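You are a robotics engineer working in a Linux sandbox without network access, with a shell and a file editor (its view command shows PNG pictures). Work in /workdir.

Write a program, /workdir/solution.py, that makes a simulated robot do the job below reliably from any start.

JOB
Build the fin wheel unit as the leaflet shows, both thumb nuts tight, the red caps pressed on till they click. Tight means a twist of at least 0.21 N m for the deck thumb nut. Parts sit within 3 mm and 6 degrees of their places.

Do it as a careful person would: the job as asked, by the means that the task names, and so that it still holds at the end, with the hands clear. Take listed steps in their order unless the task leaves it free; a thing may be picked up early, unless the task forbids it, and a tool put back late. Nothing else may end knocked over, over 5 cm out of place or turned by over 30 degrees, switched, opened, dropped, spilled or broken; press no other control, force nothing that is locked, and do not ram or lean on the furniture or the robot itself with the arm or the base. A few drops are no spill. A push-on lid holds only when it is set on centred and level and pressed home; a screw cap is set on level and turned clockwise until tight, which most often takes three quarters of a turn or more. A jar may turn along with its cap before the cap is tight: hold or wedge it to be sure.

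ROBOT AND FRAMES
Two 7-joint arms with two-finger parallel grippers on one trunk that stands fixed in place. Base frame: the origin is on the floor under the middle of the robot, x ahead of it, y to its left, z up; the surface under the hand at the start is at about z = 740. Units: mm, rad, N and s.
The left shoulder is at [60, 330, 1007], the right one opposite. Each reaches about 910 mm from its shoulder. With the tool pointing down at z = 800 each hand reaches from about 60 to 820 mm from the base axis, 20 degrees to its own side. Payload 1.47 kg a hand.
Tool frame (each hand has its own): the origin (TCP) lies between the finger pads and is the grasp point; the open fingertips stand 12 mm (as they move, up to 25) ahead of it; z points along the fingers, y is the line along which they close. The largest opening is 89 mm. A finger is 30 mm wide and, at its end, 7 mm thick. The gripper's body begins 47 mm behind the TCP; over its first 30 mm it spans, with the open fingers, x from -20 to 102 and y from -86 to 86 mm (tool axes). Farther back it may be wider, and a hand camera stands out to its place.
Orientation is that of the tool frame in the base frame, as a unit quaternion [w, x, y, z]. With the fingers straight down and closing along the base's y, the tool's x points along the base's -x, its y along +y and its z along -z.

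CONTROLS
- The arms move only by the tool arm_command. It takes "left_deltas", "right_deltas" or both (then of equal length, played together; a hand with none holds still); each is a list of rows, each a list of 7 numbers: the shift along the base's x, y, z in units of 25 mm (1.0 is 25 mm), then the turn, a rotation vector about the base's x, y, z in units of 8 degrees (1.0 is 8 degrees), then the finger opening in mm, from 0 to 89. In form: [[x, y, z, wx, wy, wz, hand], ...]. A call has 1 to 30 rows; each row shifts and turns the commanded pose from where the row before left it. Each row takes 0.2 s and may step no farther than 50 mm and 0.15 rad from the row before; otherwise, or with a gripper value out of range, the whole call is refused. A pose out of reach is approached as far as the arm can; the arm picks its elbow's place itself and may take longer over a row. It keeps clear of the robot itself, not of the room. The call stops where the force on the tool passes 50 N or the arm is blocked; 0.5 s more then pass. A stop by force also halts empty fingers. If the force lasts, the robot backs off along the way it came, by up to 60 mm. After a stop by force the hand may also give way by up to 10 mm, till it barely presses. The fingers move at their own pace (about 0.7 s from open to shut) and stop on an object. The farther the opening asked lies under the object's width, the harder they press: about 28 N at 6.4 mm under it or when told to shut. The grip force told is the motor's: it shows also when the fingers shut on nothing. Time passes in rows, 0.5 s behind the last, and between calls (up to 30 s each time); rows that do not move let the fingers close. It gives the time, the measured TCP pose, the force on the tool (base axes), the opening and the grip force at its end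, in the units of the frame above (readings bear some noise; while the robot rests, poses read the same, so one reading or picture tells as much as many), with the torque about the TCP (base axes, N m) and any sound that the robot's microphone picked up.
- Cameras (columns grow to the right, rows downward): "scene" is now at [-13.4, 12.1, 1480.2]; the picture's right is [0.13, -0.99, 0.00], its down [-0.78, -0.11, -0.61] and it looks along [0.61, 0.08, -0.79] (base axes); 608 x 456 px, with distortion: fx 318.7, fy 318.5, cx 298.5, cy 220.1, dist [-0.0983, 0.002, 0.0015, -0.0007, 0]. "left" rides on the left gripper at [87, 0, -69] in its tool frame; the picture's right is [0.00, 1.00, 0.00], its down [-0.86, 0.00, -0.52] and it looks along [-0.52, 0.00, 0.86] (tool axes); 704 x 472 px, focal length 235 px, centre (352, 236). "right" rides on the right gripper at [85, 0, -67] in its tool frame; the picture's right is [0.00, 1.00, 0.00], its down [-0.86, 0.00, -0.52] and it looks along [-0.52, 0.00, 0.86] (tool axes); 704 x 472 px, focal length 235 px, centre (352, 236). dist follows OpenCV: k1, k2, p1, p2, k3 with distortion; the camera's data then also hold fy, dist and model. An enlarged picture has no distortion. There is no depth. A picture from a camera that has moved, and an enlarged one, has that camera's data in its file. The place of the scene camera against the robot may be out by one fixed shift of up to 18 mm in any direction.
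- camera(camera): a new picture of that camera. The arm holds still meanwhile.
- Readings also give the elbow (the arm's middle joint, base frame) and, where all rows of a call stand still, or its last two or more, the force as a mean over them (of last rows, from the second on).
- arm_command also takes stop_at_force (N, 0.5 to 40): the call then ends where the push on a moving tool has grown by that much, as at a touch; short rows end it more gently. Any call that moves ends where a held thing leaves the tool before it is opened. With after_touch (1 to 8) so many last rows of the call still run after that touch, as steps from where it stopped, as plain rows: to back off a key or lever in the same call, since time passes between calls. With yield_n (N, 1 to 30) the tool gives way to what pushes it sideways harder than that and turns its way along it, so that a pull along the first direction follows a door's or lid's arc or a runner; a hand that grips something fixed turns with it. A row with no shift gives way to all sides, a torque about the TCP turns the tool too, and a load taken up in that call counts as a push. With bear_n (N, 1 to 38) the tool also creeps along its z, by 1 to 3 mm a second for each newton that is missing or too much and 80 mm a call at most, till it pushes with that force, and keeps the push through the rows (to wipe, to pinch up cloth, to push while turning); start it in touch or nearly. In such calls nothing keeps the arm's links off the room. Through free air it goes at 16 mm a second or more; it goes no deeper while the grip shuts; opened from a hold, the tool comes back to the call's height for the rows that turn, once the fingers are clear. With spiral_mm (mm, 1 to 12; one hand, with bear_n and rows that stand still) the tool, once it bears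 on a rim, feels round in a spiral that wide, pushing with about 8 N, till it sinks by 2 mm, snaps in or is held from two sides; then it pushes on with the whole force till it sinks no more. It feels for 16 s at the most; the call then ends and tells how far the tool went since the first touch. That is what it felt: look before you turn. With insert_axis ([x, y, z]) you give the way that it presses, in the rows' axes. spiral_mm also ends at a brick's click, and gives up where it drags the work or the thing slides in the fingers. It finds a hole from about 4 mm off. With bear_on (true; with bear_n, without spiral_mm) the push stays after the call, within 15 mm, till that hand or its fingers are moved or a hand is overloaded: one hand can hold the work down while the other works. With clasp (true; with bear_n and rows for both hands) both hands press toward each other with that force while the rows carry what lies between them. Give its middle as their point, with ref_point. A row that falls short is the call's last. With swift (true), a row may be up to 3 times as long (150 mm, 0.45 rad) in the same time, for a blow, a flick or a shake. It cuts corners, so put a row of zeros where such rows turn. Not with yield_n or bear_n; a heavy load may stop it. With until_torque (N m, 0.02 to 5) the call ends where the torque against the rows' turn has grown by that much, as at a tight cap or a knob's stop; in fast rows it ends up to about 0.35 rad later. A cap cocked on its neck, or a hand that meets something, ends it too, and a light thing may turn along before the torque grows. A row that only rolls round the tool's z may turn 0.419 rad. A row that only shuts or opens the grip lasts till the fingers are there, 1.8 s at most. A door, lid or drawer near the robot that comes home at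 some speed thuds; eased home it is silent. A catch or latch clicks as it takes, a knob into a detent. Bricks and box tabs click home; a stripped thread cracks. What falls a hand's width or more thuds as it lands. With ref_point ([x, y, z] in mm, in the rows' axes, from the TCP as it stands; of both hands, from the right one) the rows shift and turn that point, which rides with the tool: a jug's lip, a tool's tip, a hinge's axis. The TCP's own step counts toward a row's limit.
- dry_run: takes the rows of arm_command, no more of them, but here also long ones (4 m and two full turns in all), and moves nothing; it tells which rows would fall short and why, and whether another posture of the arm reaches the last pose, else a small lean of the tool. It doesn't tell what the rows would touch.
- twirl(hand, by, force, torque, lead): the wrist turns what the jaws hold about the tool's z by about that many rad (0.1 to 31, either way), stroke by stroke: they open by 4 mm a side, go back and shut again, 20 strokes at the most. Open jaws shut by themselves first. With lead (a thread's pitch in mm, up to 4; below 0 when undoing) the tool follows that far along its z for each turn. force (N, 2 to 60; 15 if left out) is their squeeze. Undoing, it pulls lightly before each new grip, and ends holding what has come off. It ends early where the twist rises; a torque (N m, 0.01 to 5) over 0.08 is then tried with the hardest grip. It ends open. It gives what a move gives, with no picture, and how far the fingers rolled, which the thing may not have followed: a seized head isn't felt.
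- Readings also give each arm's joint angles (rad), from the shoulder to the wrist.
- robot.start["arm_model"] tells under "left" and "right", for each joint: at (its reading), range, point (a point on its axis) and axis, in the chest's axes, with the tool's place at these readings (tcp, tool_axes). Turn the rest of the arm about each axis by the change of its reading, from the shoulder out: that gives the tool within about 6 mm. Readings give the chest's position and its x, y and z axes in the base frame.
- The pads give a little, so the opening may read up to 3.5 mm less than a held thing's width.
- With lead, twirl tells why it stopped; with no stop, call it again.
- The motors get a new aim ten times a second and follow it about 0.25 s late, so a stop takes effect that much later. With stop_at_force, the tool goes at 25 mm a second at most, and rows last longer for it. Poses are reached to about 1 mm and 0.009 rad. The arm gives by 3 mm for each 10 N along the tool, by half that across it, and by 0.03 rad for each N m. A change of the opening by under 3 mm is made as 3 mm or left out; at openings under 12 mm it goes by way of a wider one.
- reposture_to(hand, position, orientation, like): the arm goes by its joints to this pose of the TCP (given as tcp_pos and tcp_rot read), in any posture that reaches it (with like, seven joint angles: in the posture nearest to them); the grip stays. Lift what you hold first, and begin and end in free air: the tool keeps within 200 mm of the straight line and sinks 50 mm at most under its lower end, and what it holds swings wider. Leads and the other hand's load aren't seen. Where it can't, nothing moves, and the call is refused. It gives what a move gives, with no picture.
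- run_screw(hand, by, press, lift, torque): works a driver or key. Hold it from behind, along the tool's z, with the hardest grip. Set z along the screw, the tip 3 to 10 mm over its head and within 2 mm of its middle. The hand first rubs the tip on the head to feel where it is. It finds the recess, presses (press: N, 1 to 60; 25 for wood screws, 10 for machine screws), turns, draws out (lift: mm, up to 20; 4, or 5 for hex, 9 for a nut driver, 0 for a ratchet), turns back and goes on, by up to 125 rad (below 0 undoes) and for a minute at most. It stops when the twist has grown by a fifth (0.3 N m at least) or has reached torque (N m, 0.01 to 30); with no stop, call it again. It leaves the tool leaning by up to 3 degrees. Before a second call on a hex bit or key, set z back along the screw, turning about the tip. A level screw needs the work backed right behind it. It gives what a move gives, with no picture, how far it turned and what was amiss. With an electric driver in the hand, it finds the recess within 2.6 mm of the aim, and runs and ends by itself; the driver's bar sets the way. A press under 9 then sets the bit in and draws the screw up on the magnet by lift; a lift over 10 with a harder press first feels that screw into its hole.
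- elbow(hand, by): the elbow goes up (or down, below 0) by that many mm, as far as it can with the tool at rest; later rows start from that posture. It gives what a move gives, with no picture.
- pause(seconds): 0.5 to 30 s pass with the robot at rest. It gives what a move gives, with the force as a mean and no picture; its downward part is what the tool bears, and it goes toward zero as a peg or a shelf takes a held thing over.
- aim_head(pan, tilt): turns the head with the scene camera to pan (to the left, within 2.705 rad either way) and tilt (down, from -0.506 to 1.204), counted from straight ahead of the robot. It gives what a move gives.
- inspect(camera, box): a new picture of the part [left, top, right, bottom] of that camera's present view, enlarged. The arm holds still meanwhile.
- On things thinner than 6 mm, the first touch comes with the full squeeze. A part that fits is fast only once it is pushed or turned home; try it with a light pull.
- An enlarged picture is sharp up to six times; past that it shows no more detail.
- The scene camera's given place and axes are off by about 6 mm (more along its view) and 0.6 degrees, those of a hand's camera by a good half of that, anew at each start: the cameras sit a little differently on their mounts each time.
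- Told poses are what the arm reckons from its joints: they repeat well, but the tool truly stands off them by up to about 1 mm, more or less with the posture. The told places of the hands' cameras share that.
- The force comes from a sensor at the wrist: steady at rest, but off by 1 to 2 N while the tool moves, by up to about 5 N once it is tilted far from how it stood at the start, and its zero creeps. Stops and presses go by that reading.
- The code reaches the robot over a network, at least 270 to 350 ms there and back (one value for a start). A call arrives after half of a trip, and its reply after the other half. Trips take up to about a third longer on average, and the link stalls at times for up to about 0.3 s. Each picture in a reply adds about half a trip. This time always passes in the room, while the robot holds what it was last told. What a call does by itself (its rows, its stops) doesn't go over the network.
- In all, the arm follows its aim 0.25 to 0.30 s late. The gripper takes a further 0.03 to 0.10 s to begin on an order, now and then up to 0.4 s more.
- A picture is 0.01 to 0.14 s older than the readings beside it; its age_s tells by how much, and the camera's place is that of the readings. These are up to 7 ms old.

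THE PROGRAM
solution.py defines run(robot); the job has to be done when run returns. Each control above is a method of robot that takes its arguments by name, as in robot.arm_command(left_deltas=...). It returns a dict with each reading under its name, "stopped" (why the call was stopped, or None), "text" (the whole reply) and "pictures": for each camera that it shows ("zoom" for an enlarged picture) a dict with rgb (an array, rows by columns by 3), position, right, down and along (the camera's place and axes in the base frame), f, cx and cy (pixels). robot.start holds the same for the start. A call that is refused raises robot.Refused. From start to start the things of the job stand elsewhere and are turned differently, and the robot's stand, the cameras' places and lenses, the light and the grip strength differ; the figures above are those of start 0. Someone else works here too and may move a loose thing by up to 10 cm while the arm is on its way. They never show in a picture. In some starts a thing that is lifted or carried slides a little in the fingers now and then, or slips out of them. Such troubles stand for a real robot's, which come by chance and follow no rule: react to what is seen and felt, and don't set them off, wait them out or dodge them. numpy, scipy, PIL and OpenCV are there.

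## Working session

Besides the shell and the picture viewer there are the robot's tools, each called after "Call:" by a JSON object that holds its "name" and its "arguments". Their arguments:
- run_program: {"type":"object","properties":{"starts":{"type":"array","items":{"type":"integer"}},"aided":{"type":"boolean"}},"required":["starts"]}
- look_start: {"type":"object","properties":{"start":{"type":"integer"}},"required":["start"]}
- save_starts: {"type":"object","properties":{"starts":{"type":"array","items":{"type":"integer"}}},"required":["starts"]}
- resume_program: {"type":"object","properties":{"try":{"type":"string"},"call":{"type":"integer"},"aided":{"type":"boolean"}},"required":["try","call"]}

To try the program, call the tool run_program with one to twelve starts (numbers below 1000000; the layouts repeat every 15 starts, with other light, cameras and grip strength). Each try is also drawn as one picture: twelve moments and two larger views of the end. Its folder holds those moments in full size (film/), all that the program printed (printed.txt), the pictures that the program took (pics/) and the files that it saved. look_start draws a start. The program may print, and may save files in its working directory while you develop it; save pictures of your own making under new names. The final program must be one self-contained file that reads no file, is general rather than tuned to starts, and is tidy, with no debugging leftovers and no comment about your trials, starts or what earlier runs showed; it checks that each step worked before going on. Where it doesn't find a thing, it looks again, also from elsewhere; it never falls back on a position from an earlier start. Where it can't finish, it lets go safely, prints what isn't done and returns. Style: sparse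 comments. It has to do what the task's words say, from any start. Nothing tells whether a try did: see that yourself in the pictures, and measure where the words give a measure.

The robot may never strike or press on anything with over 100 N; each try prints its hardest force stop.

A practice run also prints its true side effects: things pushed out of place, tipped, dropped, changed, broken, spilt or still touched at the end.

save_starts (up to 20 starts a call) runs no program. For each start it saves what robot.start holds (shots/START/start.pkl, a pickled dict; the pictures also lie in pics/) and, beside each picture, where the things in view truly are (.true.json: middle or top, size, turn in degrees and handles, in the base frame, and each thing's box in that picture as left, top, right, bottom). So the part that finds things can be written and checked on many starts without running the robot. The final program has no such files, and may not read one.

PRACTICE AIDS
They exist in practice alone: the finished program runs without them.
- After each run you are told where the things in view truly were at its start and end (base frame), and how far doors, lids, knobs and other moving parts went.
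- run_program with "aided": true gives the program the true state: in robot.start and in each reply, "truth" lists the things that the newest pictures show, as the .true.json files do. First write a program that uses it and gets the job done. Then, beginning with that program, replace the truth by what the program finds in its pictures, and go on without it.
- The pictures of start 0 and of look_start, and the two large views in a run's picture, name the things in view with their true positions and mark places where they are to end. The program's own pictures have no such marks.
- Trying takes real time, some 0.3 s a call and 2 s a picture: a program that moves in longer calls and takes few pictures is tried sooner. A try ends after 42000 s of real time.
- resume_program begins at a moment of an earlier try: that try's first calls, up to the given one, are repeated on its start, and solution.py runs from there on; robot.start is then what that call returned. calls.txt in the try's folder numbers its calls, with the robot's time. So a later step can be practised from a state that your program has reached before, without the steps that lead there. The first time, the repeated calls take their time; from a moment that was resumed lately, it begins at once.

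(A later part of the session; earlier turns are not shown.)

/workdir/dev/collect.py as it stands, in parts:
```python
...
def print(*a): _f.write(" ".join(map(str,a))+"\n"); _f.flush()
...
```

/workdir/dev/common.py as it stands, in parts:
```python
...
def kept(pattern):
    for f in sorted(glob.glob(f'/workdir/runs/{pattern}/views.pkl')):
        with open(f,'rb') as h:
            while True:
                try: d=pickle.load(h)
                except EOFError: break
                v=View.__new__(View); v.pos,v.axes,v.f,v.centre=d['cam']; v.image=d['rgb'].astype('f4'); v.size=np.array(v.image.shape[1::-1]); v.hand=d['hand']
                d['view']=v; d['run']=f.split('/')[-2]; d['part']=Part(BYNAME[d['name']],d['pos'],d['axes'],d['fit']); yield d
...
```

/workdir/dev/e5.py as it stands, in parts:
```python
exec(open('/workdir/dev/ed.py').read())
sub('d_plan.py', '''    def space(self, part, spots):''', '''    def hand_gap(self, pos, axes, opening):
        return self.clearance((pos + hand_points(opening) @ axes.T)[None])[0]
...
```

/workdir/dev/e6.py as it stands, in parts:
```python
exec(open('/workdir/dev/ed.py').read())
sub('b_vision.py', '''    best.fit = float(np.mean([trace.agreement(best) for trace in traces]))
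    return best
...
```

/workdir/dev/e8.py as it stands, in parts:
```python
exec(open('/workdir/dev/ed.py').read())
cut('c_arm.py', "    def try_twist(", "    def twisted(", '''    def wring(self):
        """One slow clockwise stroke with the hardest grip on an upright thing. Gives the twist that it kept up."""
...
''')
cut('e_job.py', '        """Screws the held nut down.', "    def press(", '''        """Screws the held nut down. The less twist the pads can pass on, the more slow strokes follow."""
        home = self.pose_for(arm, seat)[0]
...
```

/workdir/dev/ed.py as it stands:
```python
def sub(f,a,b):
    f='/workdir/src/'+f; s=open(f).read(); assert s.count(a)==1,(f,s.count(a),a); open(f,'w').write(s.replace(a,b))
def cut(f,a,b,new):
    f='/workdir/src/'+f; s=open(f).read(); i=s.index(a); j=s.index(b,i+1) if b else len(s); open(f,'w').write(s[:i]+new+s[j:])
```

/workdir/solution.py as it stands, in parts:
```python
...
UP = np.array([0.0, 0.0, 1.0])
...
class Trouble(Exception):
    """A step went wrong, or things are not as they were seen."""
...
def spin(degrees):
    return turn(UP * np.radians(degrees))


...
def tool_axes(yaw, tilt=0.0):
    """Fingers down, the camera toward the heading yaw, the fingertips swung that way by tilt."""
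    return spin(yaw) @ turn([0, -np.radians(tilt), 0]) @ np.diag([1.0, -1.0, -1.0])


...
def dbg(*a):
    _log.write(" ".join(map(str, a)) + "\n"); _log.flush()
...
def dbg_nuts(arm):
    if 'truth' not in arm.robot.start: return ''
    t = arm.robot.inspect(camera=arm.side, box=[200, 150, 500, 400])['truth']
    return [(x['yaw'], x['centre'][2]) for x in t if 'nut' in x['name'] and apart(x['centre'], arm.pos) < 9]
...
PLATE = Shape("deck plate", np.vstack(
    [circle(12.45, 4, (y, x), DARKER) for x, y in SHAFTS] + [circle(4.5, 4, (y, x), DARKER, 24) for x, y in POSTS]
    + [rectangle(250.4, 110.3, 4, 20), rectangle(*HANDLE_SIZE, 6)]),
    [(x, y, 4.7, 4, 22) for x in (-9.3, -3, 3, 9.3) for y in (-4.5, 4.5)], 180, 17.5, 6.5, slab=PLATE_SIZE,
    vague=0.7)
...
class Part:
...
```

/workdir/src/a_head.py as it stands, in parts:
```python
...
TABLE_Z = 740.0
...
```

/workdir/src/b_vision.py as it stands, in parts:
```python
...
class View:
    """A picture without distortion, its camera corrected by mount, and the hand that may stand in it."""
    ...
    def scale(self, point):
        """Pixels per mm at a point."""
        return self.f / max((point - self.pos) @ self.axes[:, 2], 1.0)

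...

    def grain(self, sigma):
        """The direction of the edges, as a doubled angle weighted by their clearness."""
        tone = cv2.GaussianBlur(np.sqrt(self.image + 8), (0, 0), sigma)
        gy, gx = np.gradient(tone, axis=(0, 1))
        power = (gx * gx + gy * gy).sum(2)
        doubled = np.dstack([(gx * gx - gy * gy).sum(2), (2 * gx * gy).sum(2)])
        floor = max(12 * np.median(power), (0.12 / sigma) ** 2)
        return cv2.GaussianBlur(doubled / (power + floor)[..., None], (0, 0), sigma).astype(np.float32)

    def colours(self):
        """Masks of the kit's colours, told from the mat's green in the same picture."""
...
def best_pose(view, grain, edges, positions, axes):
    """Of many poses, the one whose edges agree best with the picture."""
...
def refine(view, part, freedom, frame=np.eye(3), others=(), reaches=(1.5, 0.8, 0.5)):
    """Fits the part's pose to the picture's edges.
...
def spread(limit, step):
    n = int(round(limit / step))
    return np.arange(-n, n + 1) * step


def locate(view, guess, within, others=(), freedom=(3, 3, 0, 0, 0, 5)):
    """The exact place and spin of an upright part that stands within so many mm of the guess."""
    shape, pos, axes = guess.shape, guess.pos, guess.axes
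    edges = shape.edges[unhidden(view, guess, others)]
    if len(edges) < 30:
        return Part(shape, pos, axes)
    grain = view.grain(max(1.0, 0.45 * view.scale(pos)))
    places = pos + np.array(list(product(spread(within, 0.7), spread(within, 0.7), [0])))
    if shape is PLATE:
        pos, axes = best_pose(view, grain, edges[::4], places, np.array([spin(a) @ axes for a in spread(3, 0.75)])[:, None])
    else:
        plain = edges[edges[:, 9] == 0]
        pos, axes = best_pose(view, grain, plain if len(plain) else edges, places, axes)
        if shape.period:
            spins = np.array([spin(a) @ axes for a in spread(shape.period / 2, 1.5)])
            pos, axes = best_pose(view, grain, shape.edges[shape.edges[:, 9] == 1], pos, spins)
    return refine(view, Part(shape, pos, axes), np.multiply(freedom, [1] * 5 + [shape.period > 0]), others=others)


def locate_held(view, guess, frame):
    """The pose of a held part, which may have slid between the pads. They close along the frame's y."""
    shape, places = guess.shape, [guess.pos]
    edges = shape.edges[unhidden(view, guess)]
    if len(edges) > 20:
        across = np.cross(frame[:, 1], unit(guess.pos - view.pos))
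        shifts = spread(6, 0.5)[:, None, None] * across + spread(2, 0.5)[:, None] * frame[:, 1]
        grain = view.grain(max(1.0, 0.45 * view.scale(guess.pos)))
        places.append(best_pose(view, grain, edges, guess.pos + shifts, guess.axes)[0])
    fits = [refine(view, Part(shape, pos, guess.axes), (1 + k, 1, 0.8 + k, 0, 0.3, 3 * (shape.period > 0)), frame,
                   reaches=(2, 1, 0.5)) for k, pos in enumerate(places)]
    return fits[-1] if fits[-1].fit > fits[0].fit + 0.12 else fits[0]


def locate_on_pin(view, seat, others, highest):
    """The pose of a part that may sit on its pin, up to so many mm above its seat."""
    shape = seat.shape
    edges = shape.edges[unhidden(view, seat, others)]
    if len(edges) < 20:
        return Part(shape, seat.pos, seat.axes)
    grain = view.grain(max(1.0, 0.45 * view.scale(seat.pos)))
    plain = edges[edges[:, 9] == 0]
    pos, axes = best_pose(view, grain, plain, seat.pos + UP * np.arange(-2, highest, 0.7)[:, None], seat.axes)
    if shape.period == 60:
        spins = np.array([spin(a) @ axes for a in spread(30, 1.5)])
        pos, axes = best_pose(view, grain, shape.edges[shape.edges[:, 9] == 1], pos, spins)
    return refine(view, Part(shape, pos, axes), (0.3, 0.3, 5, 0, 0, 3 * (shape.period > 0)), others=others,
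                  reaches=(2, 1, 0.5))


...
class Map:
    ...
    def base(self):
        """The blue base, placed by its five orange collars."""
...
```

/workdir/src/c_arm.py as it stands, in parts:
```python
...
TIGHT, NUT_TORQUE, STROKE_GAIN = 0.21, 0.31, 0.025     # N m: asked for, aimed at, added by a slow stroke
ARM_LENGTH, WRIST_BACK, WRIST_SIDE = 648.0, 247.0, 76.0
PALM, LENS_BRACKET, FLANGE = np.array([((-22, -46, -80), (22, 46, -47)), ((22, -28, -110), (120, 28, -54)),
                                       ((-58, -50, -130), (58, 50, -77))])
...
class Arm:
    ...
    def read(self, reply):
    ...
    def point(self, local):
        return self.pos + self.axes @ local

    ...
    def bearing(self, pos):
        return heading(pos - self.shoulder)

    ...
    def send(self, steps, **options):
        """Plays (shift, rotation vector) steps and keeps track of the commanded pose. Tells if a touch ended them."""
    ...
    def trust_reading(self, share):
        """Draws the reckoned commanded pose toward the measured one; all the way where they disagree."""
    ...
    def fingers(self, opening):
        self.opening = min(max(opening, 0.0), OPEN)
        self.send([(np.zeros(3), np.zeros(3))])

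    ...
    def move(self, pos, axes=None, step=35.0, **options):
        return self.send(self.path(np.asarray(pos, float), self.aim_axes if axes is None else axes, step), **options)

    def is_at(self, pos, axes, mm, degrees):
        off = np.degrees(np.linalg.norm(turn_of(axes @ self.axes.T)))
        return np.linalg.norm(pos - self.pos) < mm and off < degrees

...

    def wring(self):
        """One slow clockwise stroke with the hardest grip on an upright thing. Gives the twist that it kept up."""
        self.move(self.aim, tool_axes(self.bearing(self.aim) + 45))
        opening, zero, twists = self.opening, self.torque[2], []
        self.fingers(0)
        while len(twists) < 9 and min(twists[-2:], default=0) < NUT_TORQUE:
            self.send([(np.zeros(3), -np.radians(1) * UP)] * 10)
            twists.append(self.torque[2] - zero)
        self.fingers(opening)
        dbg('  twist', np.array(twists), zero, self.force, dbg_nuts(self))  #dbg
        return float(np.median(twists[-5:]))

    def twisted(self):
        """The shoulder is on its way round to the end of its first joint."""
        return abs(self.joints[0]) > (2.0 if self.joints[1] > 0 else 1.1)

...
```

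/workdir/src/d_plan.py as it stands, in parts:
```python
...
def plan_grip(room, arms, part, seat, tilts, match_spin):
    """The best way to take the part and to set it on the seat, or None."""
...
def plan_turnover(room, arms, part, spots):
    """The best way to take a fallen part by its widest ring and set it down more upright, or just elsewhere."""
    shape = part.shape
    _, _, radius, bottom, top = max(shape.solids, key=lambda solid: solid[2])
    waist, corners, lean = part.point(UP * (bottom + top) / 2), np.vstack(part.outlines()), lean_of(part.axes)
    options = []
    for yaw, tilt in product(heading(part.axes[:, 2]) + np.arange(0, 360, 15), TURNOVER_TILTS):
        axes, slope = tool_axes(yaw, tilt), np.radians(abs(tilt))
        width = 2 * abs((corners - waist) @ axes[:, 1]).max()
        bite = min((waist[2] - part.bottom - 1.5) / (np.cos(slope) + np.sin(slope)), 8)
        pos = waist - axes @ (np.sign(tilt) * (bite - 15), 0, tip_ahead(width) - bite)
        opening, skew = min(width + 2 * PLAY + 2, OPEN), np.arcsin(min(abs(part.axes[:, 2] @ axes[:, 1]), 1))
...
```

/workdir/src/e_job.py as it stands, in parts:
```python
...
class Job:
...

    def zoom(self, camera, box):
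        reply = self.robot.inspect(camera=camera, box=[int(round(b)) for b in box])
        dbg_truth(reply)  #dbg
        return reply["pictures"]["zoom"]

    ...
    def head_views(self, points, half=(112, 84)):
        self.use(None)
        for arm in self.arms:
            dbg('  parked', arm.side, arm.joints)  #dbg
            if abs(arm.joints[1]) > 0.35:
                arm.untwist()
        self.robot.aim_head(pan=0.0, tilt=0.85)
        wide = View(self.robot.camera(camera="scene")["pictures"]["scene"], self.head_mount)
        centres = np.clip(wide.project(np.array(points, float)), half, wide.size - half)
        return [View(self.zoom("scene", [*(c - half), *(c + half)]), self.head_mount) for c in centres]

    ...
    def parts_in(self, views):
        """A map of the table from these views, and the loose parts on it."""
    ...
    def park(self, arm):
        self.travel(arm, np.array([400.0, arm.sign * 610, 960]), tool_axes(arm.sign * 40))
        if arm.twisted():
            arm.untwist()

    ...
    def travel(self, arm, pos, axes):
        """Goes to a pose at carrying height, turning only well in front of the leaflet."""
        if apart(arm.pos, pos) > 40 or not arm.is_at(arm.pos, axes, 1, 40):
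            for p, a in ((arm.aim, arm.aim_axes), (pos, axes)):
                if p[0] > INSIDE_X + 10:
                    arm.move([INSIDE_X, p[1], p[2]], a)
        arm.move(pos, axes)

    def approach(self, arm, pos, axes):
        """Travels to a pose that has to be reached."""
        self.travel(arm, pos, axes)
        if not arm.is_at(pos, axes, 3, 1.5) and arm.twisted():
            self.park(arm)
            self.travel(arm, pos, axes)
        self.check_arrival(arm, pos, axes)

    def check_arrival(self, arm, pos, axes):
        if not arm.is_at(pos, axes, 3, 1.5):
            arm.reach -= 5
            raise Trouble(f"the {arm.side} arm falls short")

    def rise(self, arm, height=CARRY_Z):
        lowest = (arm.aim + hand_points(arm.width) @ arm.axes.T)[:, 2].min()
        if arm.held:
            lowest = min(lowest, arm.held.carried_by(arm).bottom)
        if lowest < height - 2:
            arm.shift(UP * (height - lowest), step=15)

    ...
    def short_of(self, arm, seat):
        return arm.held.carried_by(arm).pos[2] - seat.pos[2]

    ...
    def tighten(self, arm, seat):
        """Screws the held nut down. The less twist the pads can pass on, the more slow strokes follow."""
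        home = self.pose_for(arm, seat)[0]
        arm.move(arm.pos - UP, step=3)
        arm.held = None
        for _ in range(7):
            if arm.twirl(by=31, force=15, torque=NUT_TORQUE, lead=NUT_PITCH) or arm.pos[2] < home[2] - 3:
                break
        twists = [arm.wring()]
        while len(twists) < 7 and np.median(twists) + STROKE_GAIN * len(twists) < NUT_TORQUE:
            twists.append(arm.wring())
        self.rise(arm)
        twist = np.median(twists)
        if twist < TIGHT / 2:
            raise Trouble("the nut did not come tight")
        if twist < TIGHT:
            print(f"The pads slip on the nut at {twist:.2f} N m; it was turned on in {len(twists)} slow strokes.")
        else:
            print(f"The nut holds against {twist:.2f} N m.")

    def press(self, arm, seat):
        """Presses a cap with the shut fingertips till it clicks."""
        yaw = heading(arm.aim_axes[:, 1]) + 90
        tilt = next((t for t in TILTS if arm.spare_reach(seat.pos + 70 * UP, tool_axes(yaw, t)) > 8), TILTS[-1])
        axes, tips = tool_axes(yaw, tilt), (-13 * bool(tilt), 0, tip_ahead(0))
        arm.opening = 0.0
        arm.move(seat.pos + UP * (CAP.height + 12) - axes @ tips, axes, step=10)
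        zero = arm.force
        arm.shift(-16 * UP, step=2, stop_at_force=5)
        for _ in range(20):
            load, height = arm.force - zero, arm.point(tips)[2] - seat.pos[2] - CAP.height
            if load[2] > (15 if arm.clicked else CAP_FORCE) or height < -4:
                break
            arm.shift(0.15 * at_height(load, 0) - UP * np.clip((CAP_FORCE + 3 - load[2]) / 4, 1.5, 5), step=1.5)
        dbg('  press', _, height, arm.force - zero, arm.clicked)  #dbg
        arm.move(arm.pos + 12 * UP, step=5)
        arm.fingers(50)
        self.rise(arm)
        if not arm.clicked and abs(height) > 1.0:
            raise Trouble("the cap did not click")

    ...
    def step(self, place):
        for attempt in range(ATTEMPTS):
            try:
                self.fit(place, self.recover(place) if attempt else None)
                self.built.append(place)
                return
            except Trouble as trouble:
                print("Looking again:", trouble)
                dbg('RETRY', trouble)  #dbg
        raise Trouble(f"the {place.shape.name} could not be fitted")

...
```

```bash
cd /workdir && grep -n -B9 -A12 "falls short" runs/036_start14/dbg.txt | cut -c1-170; echo; grep -n -B1 -A6 "push 4" runs/036_start14/dbg.txt | cut -c1-150 | head -20
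```

```text
188-STEP 13 wheel cap right 30 52 -36 -6.4 None
189-  sight wheel cap [553.52 307.37 740.  ] 0.0 0.9 | true [-0.52  0.63  0.  ] dyaw -0.0 tilt 0 z [740.0, 754.0]
190-  shut 26.1 [ 0.17 -0.1  -0.42] [-1.   1.6  0.4] [0.8 1.1 0.2]
191-  held [ 0.55 -0.2  -0.23] 0.2 0.36 26.1 | true [-1.41 -0.07  0.12] dyaw 0.0 tilt 0 z [831.0, 846.0]
192-  unit [-0.24 -0.18  0.03] -0.09 0.62 28
193-  push 0 0.7 [0.52 0.1 ] [-0.5  0.1  3. ]
194-  press 3 0.5456851381035221 [-7.3 -1.9 18. ] True
195-  unit [-0.13 -0.34 -0.06] 0.01 0.39 32
196-  placed [-0.08 -0.21 -0.5 ] 0.67 | true [-1.    0.69 -0.03] dyaw -0.0 tilt 0 z [806.0, 820.0]
197:RETRY the left arm falls short
198-  parked left [0.281, -0.14, -0.935, 2.152, -0.124, 1.075, 0.101]
199-  parked right [-0.36, -0.087, -0.325, 2.154, -0.026, 1.073, 0.024]
200-survey whe:649,344 whe:736,250 0
201-  sight wheel cap [651.46 344.59 740.  ] 0.0 0.96 | true [-0.46  0.41  0.  ] dyaw 0.0 tilt 0 z [740.0, 754.0]
202-STEP 14 wheel cap left 6 0 -32 -4.7 None
203-  sight wheel cap [652.31 344.55 740.  ] 0.0 0.88 | true [-1.31  0.45  0.  ] dyaw 0.0 tilt 0 z [740.0, 754.0]
204-  shut 26.1 [ 1.01  0.25 -0.83] [ 0.1 -0.2  0.9] [ 0.4  0.7 -0.5]
205-  held [-0.77 -0.47 -0.68] 0.4 0.58 26.1 | true [-0.72  0.88  0.18] dyaw -0.0 tilt 0 z [831.0, 845.0]
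206-  unit [-0.05  0.14  0.09] 0.02 0.57 24
207-  push 0 0.9 [-0.04 -1.08] [-1.   0.3  4. ]
208-  press 4 -0.20697808625175185 [-7.   4.1 21.3] True
209-  unit [-0.05 -0.03 -0.  ] -0.0 0.4 16

36-  push 3 7.7 [0.73 1.75] [-2.9 -0.4 10.1]
37:  push 4 -0.8 [0.23 0.55] [3.5 2.3 0.5]
38-  unit [ 0.19 -0.5   0.01] -0.04 0.96 77
39-  placed [-0.25 -0.11 -0.73] 0.79 | true [-0.66  1.1   0.19] dyaw -0.9 tilt 0 z [760.0, 806.0]
40-  sight drive gear [ 555.34 -411.97  740.  ] -10.3 0.98 | true [-0.34 -0.03  0.  ] dyaw -0.7 tilt 0 z [740.0, 786.0]
41-STEP 2 drive gear right 0 -8 68 -3.5 None
42-  sight drive gear [ 555.27 -412.07  740.  ] -11.8 0.95 | true [-0.27  0.07  0.  ] dyaw 0.8 tilt 0 z [740.0, 786.0]
43-  shut 21.9 [ 0.83  0.47 -0.1 ] [-0.5  0.3  0.4] [-0.1  0.4 -0.1]
--
58-  push 3 8.3 [0.92 0.07] [-0.9 -1.2  9.8]
59:  push 4 1.0 [ 1.12 -0.03] [4.4 1.5 0.6]
60-  unit [-0.26 -0.1   0.13] -0.04 0.88 82
61-  placed [-0.24 -0.07 -0.41] 0.83 | true [-0.22  0.85 -0.24] dyaw -0.1 tilt 0 z [760.0, 806.0]
62-  sight drive gear [ 606.96 -325.05  740.  ] 28.6 0.99 | true [-0.96  0.05  0.  ] dyaw -0.6 tilt 0 z [740.0, 786.0]
63-STEP 4 drive gear right 0 0 0 -2.7 None
64-  sight drive gear [ 607.23 -325.29  740.  ] 28.6 0.99 | true [-1.23  0.29  0.  ] dyaw -0.6 tilt 0 z [740.0, 786.0]
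65-  shut 21.9 [ 0.47  0.49 -0.2 ] [-0.8  0.  -0.1] [-0.   0.5  0. ]
--
93-  push 3 9.0 [ 1.25 -0.52] [-2.5 -2.8 10.4]
94:  push 4 8.4 [ 1.35 -0.42] [-0.1 -0.9 10.3]
```

View /workdir/runs/036_start14/film.png

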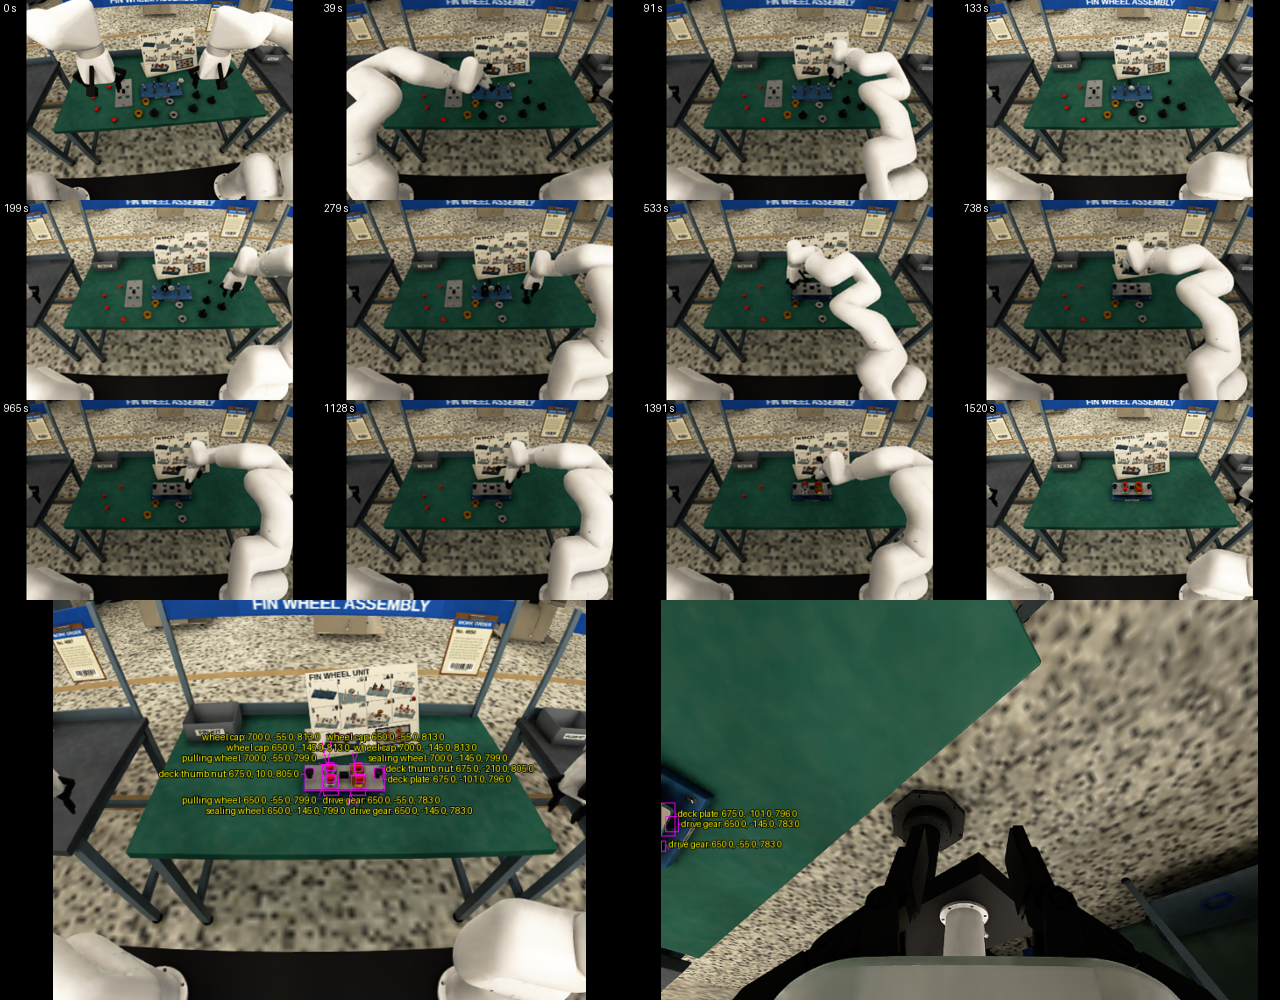

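```bash
cd /workdir && cat > dev/e9.py <<'EOF'
exec(open('/workdir/dev/ed.py').read())
cut('c_arm.py', "    def wring(", "    def twisted(", '''    def wring(self):
        """One slow clockwise stroke with the hardest grip on an upright thing. Gives the twists read on the way."""
        self.move(self.aim, tool_axes(self.bearing(self.aim) + 45))
        opening, zero, twists = self.opening, self.torque[2], []
        self.fingers(0)
        while len(twists) < 9 and min(twists[-2:], default=0) < NUT_TORQUE:
            self.send([(np.zeros(3), -np.radians(1) * UP)] * 10)
            twists.append(self.torque[2] - zero)
        self.fingers(opening)
        dbg('  twist', np.array(twists), zero, self.force, dbg_nuts(self))  #dbg
        return twists

''')
cut('e_job.py', "        twists = [arm.wring()]", "    def press(", '''        twists = []
        for strokes in range(1, 8):
            twists += arm.wring()
            if np.median(twists) + STROKE_GAIN * strokes >= NUT_TORQUE:
                break
        self.rise(arm)
        if max(twists) < TIGHT / 2:
            raise Trouble("the nut did not come tight")
        if max(twists) < TIGHT:
            print(f"The pads slip on the nut at {max(twists):.2f} N m, so its tightness is not confirmed.")
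        else:
            print(f"The nut holds against {max(twists):.2f} N m.")

''')
sub('e_job.py', '''        if not arm.is_at(pos, axes, 3, 1.5) and arm.twisted():
            self.park(arm)
            self.travel(arm, pos, axes)
''', '''        if not arm.is_at(pos, axes, 3, 1.5):
            if arm.twisted():
                self.park(arm)
            arm.trust_reading(1.0)
            self.travel(arm, pos, axes)
''')
sub('e_job.py', "            except Trouble as trouble:\n                print(\"Looking", "            except (Trouble, self.robot.Refused) as trouble:\n                print(\"Looking")
sub('b_vision.py', '''def locate(view, guess, within''', '''def rough_pose(view, guess, edges, places):
    """The best of these places for an upright part, and the best spin there."""
    shape, grain = guess.shape, view.grain(max(1.0, 0.45 * view.scale(guess.pos)))
    plain = edges[edges[:, 9] == 0]
    pos, axes = best_pose(view, grain, plain if len(plain) else edges, places, guess.axes)
    if shape.period == 60:
        spins = np.array([spin(a) @ axes for a in spread(30, 1.5)])
        pos, axes = best_pose(view, grain, shape.edges[shape.edges[:, 9] == 1], pos, spins)
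    return pos, axes


def locate(view, guess, within''')
cut('b_vision.py', '''    grain = view.grain(max(1.0, 0.45 * view.scale(pos)))
    places = pos''', "    return refine(view, Part(shape, pos, axes), np.multiply", '''    places = pos + np.array(list(product(spread(within, 0.7), spread(within, 0.7), [0])))
    if shape is PLATE:
        spins = np.array([spin(a) @ axes for a in spread(3, 0.75)])[:, None]
        pos, axes = best_pose(view, view.grain(max(1.0, 0.45 * view.scale(pos))), edges[::4], places, spins)
    else:
        pos, axes = rough_pose(view, guess, edges, places)
''')
cut('b_vision.py', '''    grain = view.grain(max(1.0, 0.45 * view.scale(seat.pos)))
    plain''', "    return refine(view, Part(shape, pos, axes), (0.3", '''    pos, axes = rough_pose(view, seat, edges, seat.pos + UP * np.arange(-2, highest, 0.7)[:, None])
''')
sub('b_vision.py', '''    def grain(self, sigma):
        """The direction of the edges, as a doubled angle weighted by their clearness."""
''', '''    def grain(self, point):
        """The direction of the edges, as a doubled angle weighted by their clearness, blurred to suit a point."""
        sigma = max(1.0, 0.45 * self.scale(point))
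''')
sub('b_vision.py', "view.grain(max(1.0, 0.45 * view.scale(pos)))", "view.grain(pos)")
sub('b_vision.py', "guess.shape, view.grain(max(1.0, 0.45 * view.scale(guess.pos)))", "guess.shape, view.grain(guess.pos)")
sub('b_vision.py', '''        grain = view.grain(max(1.0, 0.45 * view.scale(guess.pos)))
        places.append(best_pose(view, grain, edges,''', '''        places.append(best_pose(view, view.grain(guess.pos), edges,''')
EOF
python3 dev/e9.py && python3 dev/build.py final && (python3 -m pyflakes solution.py 2>&1 | head); python3 - <<'EOF'
import re,ast
s=open('/workdir/solution.py').read(); t=ast.parse(s)
names=set()
for n in ast.walk(t):
    if isinstance(n,(ast.FunctionDef,ast.ClassDef)): names.add(n.name)
    if isinstance(n,ast.Name) and isinstance(n.ctx,ast.Store): names.add(n.id)
    if isinstance(n,ast.Attribute) and isinstance(n.ctx,ast.Store): names.add(n.attr)
    if isinstance(n,ast.arg): names.add(n.arg)
print([n for n in sorted(names) if len(re.findall(r'\b'+n+r'\b',s))<2])
for f in ast.walk(t):
    if isinstance(f,ast.FunctionDef):
        st={n.id for n in ast.walk(f) if isinstance(n,ast.Name) and isinstance(n.ctx,ast.Store)}|{a.arg for a in f.args.args}
        ld={n.id for n in ast.walk(f) if isinstance(n,ast.Name) and isinstance(n.ctx,ast.Load)}
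        if st-ld-{'_'}: print(f.name,st-ld-{'_'})
print([ (i+1,len(l)) for i,l in enumerate(s.splitlines()) if len(l)>120])
print('dbg' in s, 'truth' in s)
EOF
```

```text
1642 lines
python3.13: No module named pyflakes
['run']
plan_turnover {'radius'}
regions {'self'}
sight_held {'self'}
travel {'self'}
check_arrival {'self'}
rise {'self'}
pose_for {'self'}
short_of {'self'}
[(297, 122), (689, 123), (749, 123), (1113, 121), (1169, 122), (1386, 122), (1477, 122)]
False False
```

```bash
cd /workdir && awk 'length>120 {print NR": "$0}' solution.py
```

```text
297:         masks = dict(red=red, gold=gold, blue=blue, green=green, light=rest & (light > 0.95), dark=rest & (light <= 0.95))
689:         best = max((refine(view, best, (3, 3, 3, 3, 3, 3), reaches=(4, 2, 1, 0.6)) for view in views), key=lambda p: p.fit)
749:     for inner, outer, front, back in ((0, 7.5, 0, 14), (0, 12, 14, 28), (0, 16, 28, 42), (2, 30, 42, 58), (0, 44, 58, 85)):
1113:         return View(self.zoom(arm.side, [*(centre - half), *(centre + half)]), arm.mount, (arm.pos, arm.axes, arm.width))
1169:         self.table, found = self.parts_in(self.head_views([(650, self.base.pos[1] + y, TABLE_Z) for y in (0, 380, -380)]))
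1386:             caught = 0 if caught and (arm.force - zero)[2] < 2 and before - self.short_of(arm, seat) > 1.5 else caught + 1
1477:         grips = [plan_grip(room, self.arms, p, seat, tilts, place.exact and (p.exact or p.shape is PLATE)) for p in parts]
```

```bash
cd /workdir && cat > dev/e10.py <<'EOF'
exec(open('/workdir/dev/ed.py').read())
sub('b_vision.py', '''        masks = dict(red=red, gold=gold, blue=blue, green=green, light=rest & (light > 0.95), dark=rest & (light <= 0.95))
        masks.update(clear=green | blue, unlit=~masks["light"])
        return masks
''', '''        bright = rest & (light > 0.95)
        return dict(red=red, gold=gold, blue=blue, green=green, clear=green | blue,
                    light=bright, dark=rest & ~bright, unlit=~bright)
''')
sub('b_vision.py', "best = max((refine(view, best, (3, 3, 3, 3, 3, 3), reaches=(4, 2, 1, 0.6)) for view in views), key=lambda p: p.fit)", "best = max((refine(view, best, [3] * 6, reaches=(4, 2, 1, 0.6)) for view in views), key=lambda p: p.fit)")
sub('c_arm.py', "    for inner, outer, front, back in ((0, 7.5, 0, 14), (0, 12, 14, 28), (0, 16, 28, 42), (2, 30, 42, 58), (0, 44, 58, 85)):", "    for inner, outer, front, back in FINGER_SECTIONS:")
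sub('c_arm.py', "PALM, LENS_BRACKET, FLANGE = np", "FINGER_SECTIONS = (0, 7.5, 0, 14), (0, 12, 14, 28), (0, 16, 28, 42), (2, 30, 42, 58), (0, 44, 58, 85)\nPALM, LENS_BRACKET, FLANGE = np")
sub('e_job.py', "        return View(self.zoom(arm.side, [*(centre - half), *(centre + half)]), arm.mount, (arm.pos, arm.axes, arm.width))", "        return View(self.zoom(arm.side, centre, half), arm.mount, (arm.pos, arm.axes, arm.width))")
sub('e_job.py', '''View(self.zoom("scene", [*(c - half), *(c + half)]), self.head_mount) for c in centres]''', '''View(self.zoom("scene", centre, half), self.head_mount) for centre in centres]''')
sub('e_job.py', '''    def zoom(self, camera, box):
        reply = self.robot.inspect(camera=camera, box=[int(round(b)) for b in box])''', '''    def zoom(self, camera, centre, half):
        reply = self.robot.inspect(camera=camera, box=[int(round(b)) for b in (*(centre - half), *(centre + half))])''')
sub('e_job.py', "        self.table, found = self.parts_in(self.head_views([(650, self.base.pos[1] + y, TABLE_Z) for y in (0, 380, -380)]))", "        views = self.head_views([(650, self.base.pos[1] + y, TABLE_Z) for y in (0, 380, -380)])\n        self.table, found = self.parts_in(views)")
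sub('e_job.py', "            caught = 0 if caught and (arm.force - zero)[2] < 2 and before - self.short_of(arm, seat) > 1.5 else caught + 1", "            freed = caught and (arm.force - zero)[2] < 2 and before - self.short_of(arm, seat) > 1.5\n            caught = 0 if freed else caught + 1")
sub('e_job.py', "        grips = [plan_grip(room, self.arms, p, seat, tilts, place.exact and (p.exact or p.shape is PLATE)) for p in parts]", "        grips = [plan_grip(room, self.arms, p, seat, tilts, place.exact and (p.exact or p.shape is PLATE))\n                 for p in parts]")
sub('d_plan.py', "    _, _, radius, bottom, top = max(shape.solids, key=lambda solid: solid[2])", "    bottom, top = max(shape.solids, key=lambda solid: solid[2])[3:]")
EOF
python3 dev/e10.py && python3 dev/build.py final && cat > dev/t23.py <<'EOF'
exec(open('/workdir/dev/common.py').read())
n=0
for d in kept('036_start5'):
    if d['tag']=='sight':
        p=locate(d['view'],Part(d['part'].shape,d['pos']+[2,-2,0],d['axes']),5); print(d['name'][:3],np.round(p.pos-d['pos'],1)[:2],round(p.fit-d['fit'],2),end=' | ')
    if d['tag']=='placed':
        p=locate_on_pin(d['view'],d['part'],[],20); print('P',round(p.pos[2]-d['pos'][2],1),end=' | ')
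    if d['tag']=='held': locate_held(d['view'],d['part'],np.eye(3))
    d['view'].colours()
EOF
python3 dev/t23.py; cp -r src src_037
```

```text
1646 lines
idl [-0. -0.] 0.01 | idl [-0.  0.] -0.01 | P -0.1 | dri [ 0. -0.] -0.0 | dri [0. 0.] -0.0 | P 0.1 | dri [ 0. -0.] -0.0 | dri [-0. -0.] 0.01 | P -0.1 | dri [ 0. -0.] 0.01 | dri [0. 0.] -0.0 | P 0.1 | dri [-0.  0.] 0.0 | dri [ 0. -0.] -0.0 | P -0.0 | dec [-0.3  0.1] 0.03 | dec [0. 0.] 0.01 | P 0.1 | thu [-0. -0.] 0.02 | thu [ 0. -0.] 0.01 | P 0.2 | thu [-0. -0.] 0.0 | thu [-0.  0.] -0.01 | thu [-0.  0.] 0.0 | thu [-0.  0.] -0.0 | P 0.0 | pul [ 0. -0.] -0.01 | pul [-0.  0.] 0.0 | P 0.1 | pul [-0.  0.] 0.0 | pul [-0.  0.] -0.02 | P 0.3 | sea [ 0. -0.] -0.0 | sea [-0. -0.] -0.01 | P 0.0 | sea [-0. -0.] 0.0 | sea [-0. -0.] 0.02 | P 0.1 | whe [-0. -0.] 0.0 | whe [-0.  0.] 0.03 | P 0.0 | whe [-0.  0.] -0.01 | whe [0. 0.] 0.0 | P -0.1 | whe [-0.  0.] 0.0 | whe [-0.1  0.1] 0.0 | whe [-0.  0.] 0.01 | whe [ 0. -0.] -0.04 | P -0.1 | whe [-0. -0.] 0.01 | whe [-0. -0.] 0.0 | P -0.1 | 
```

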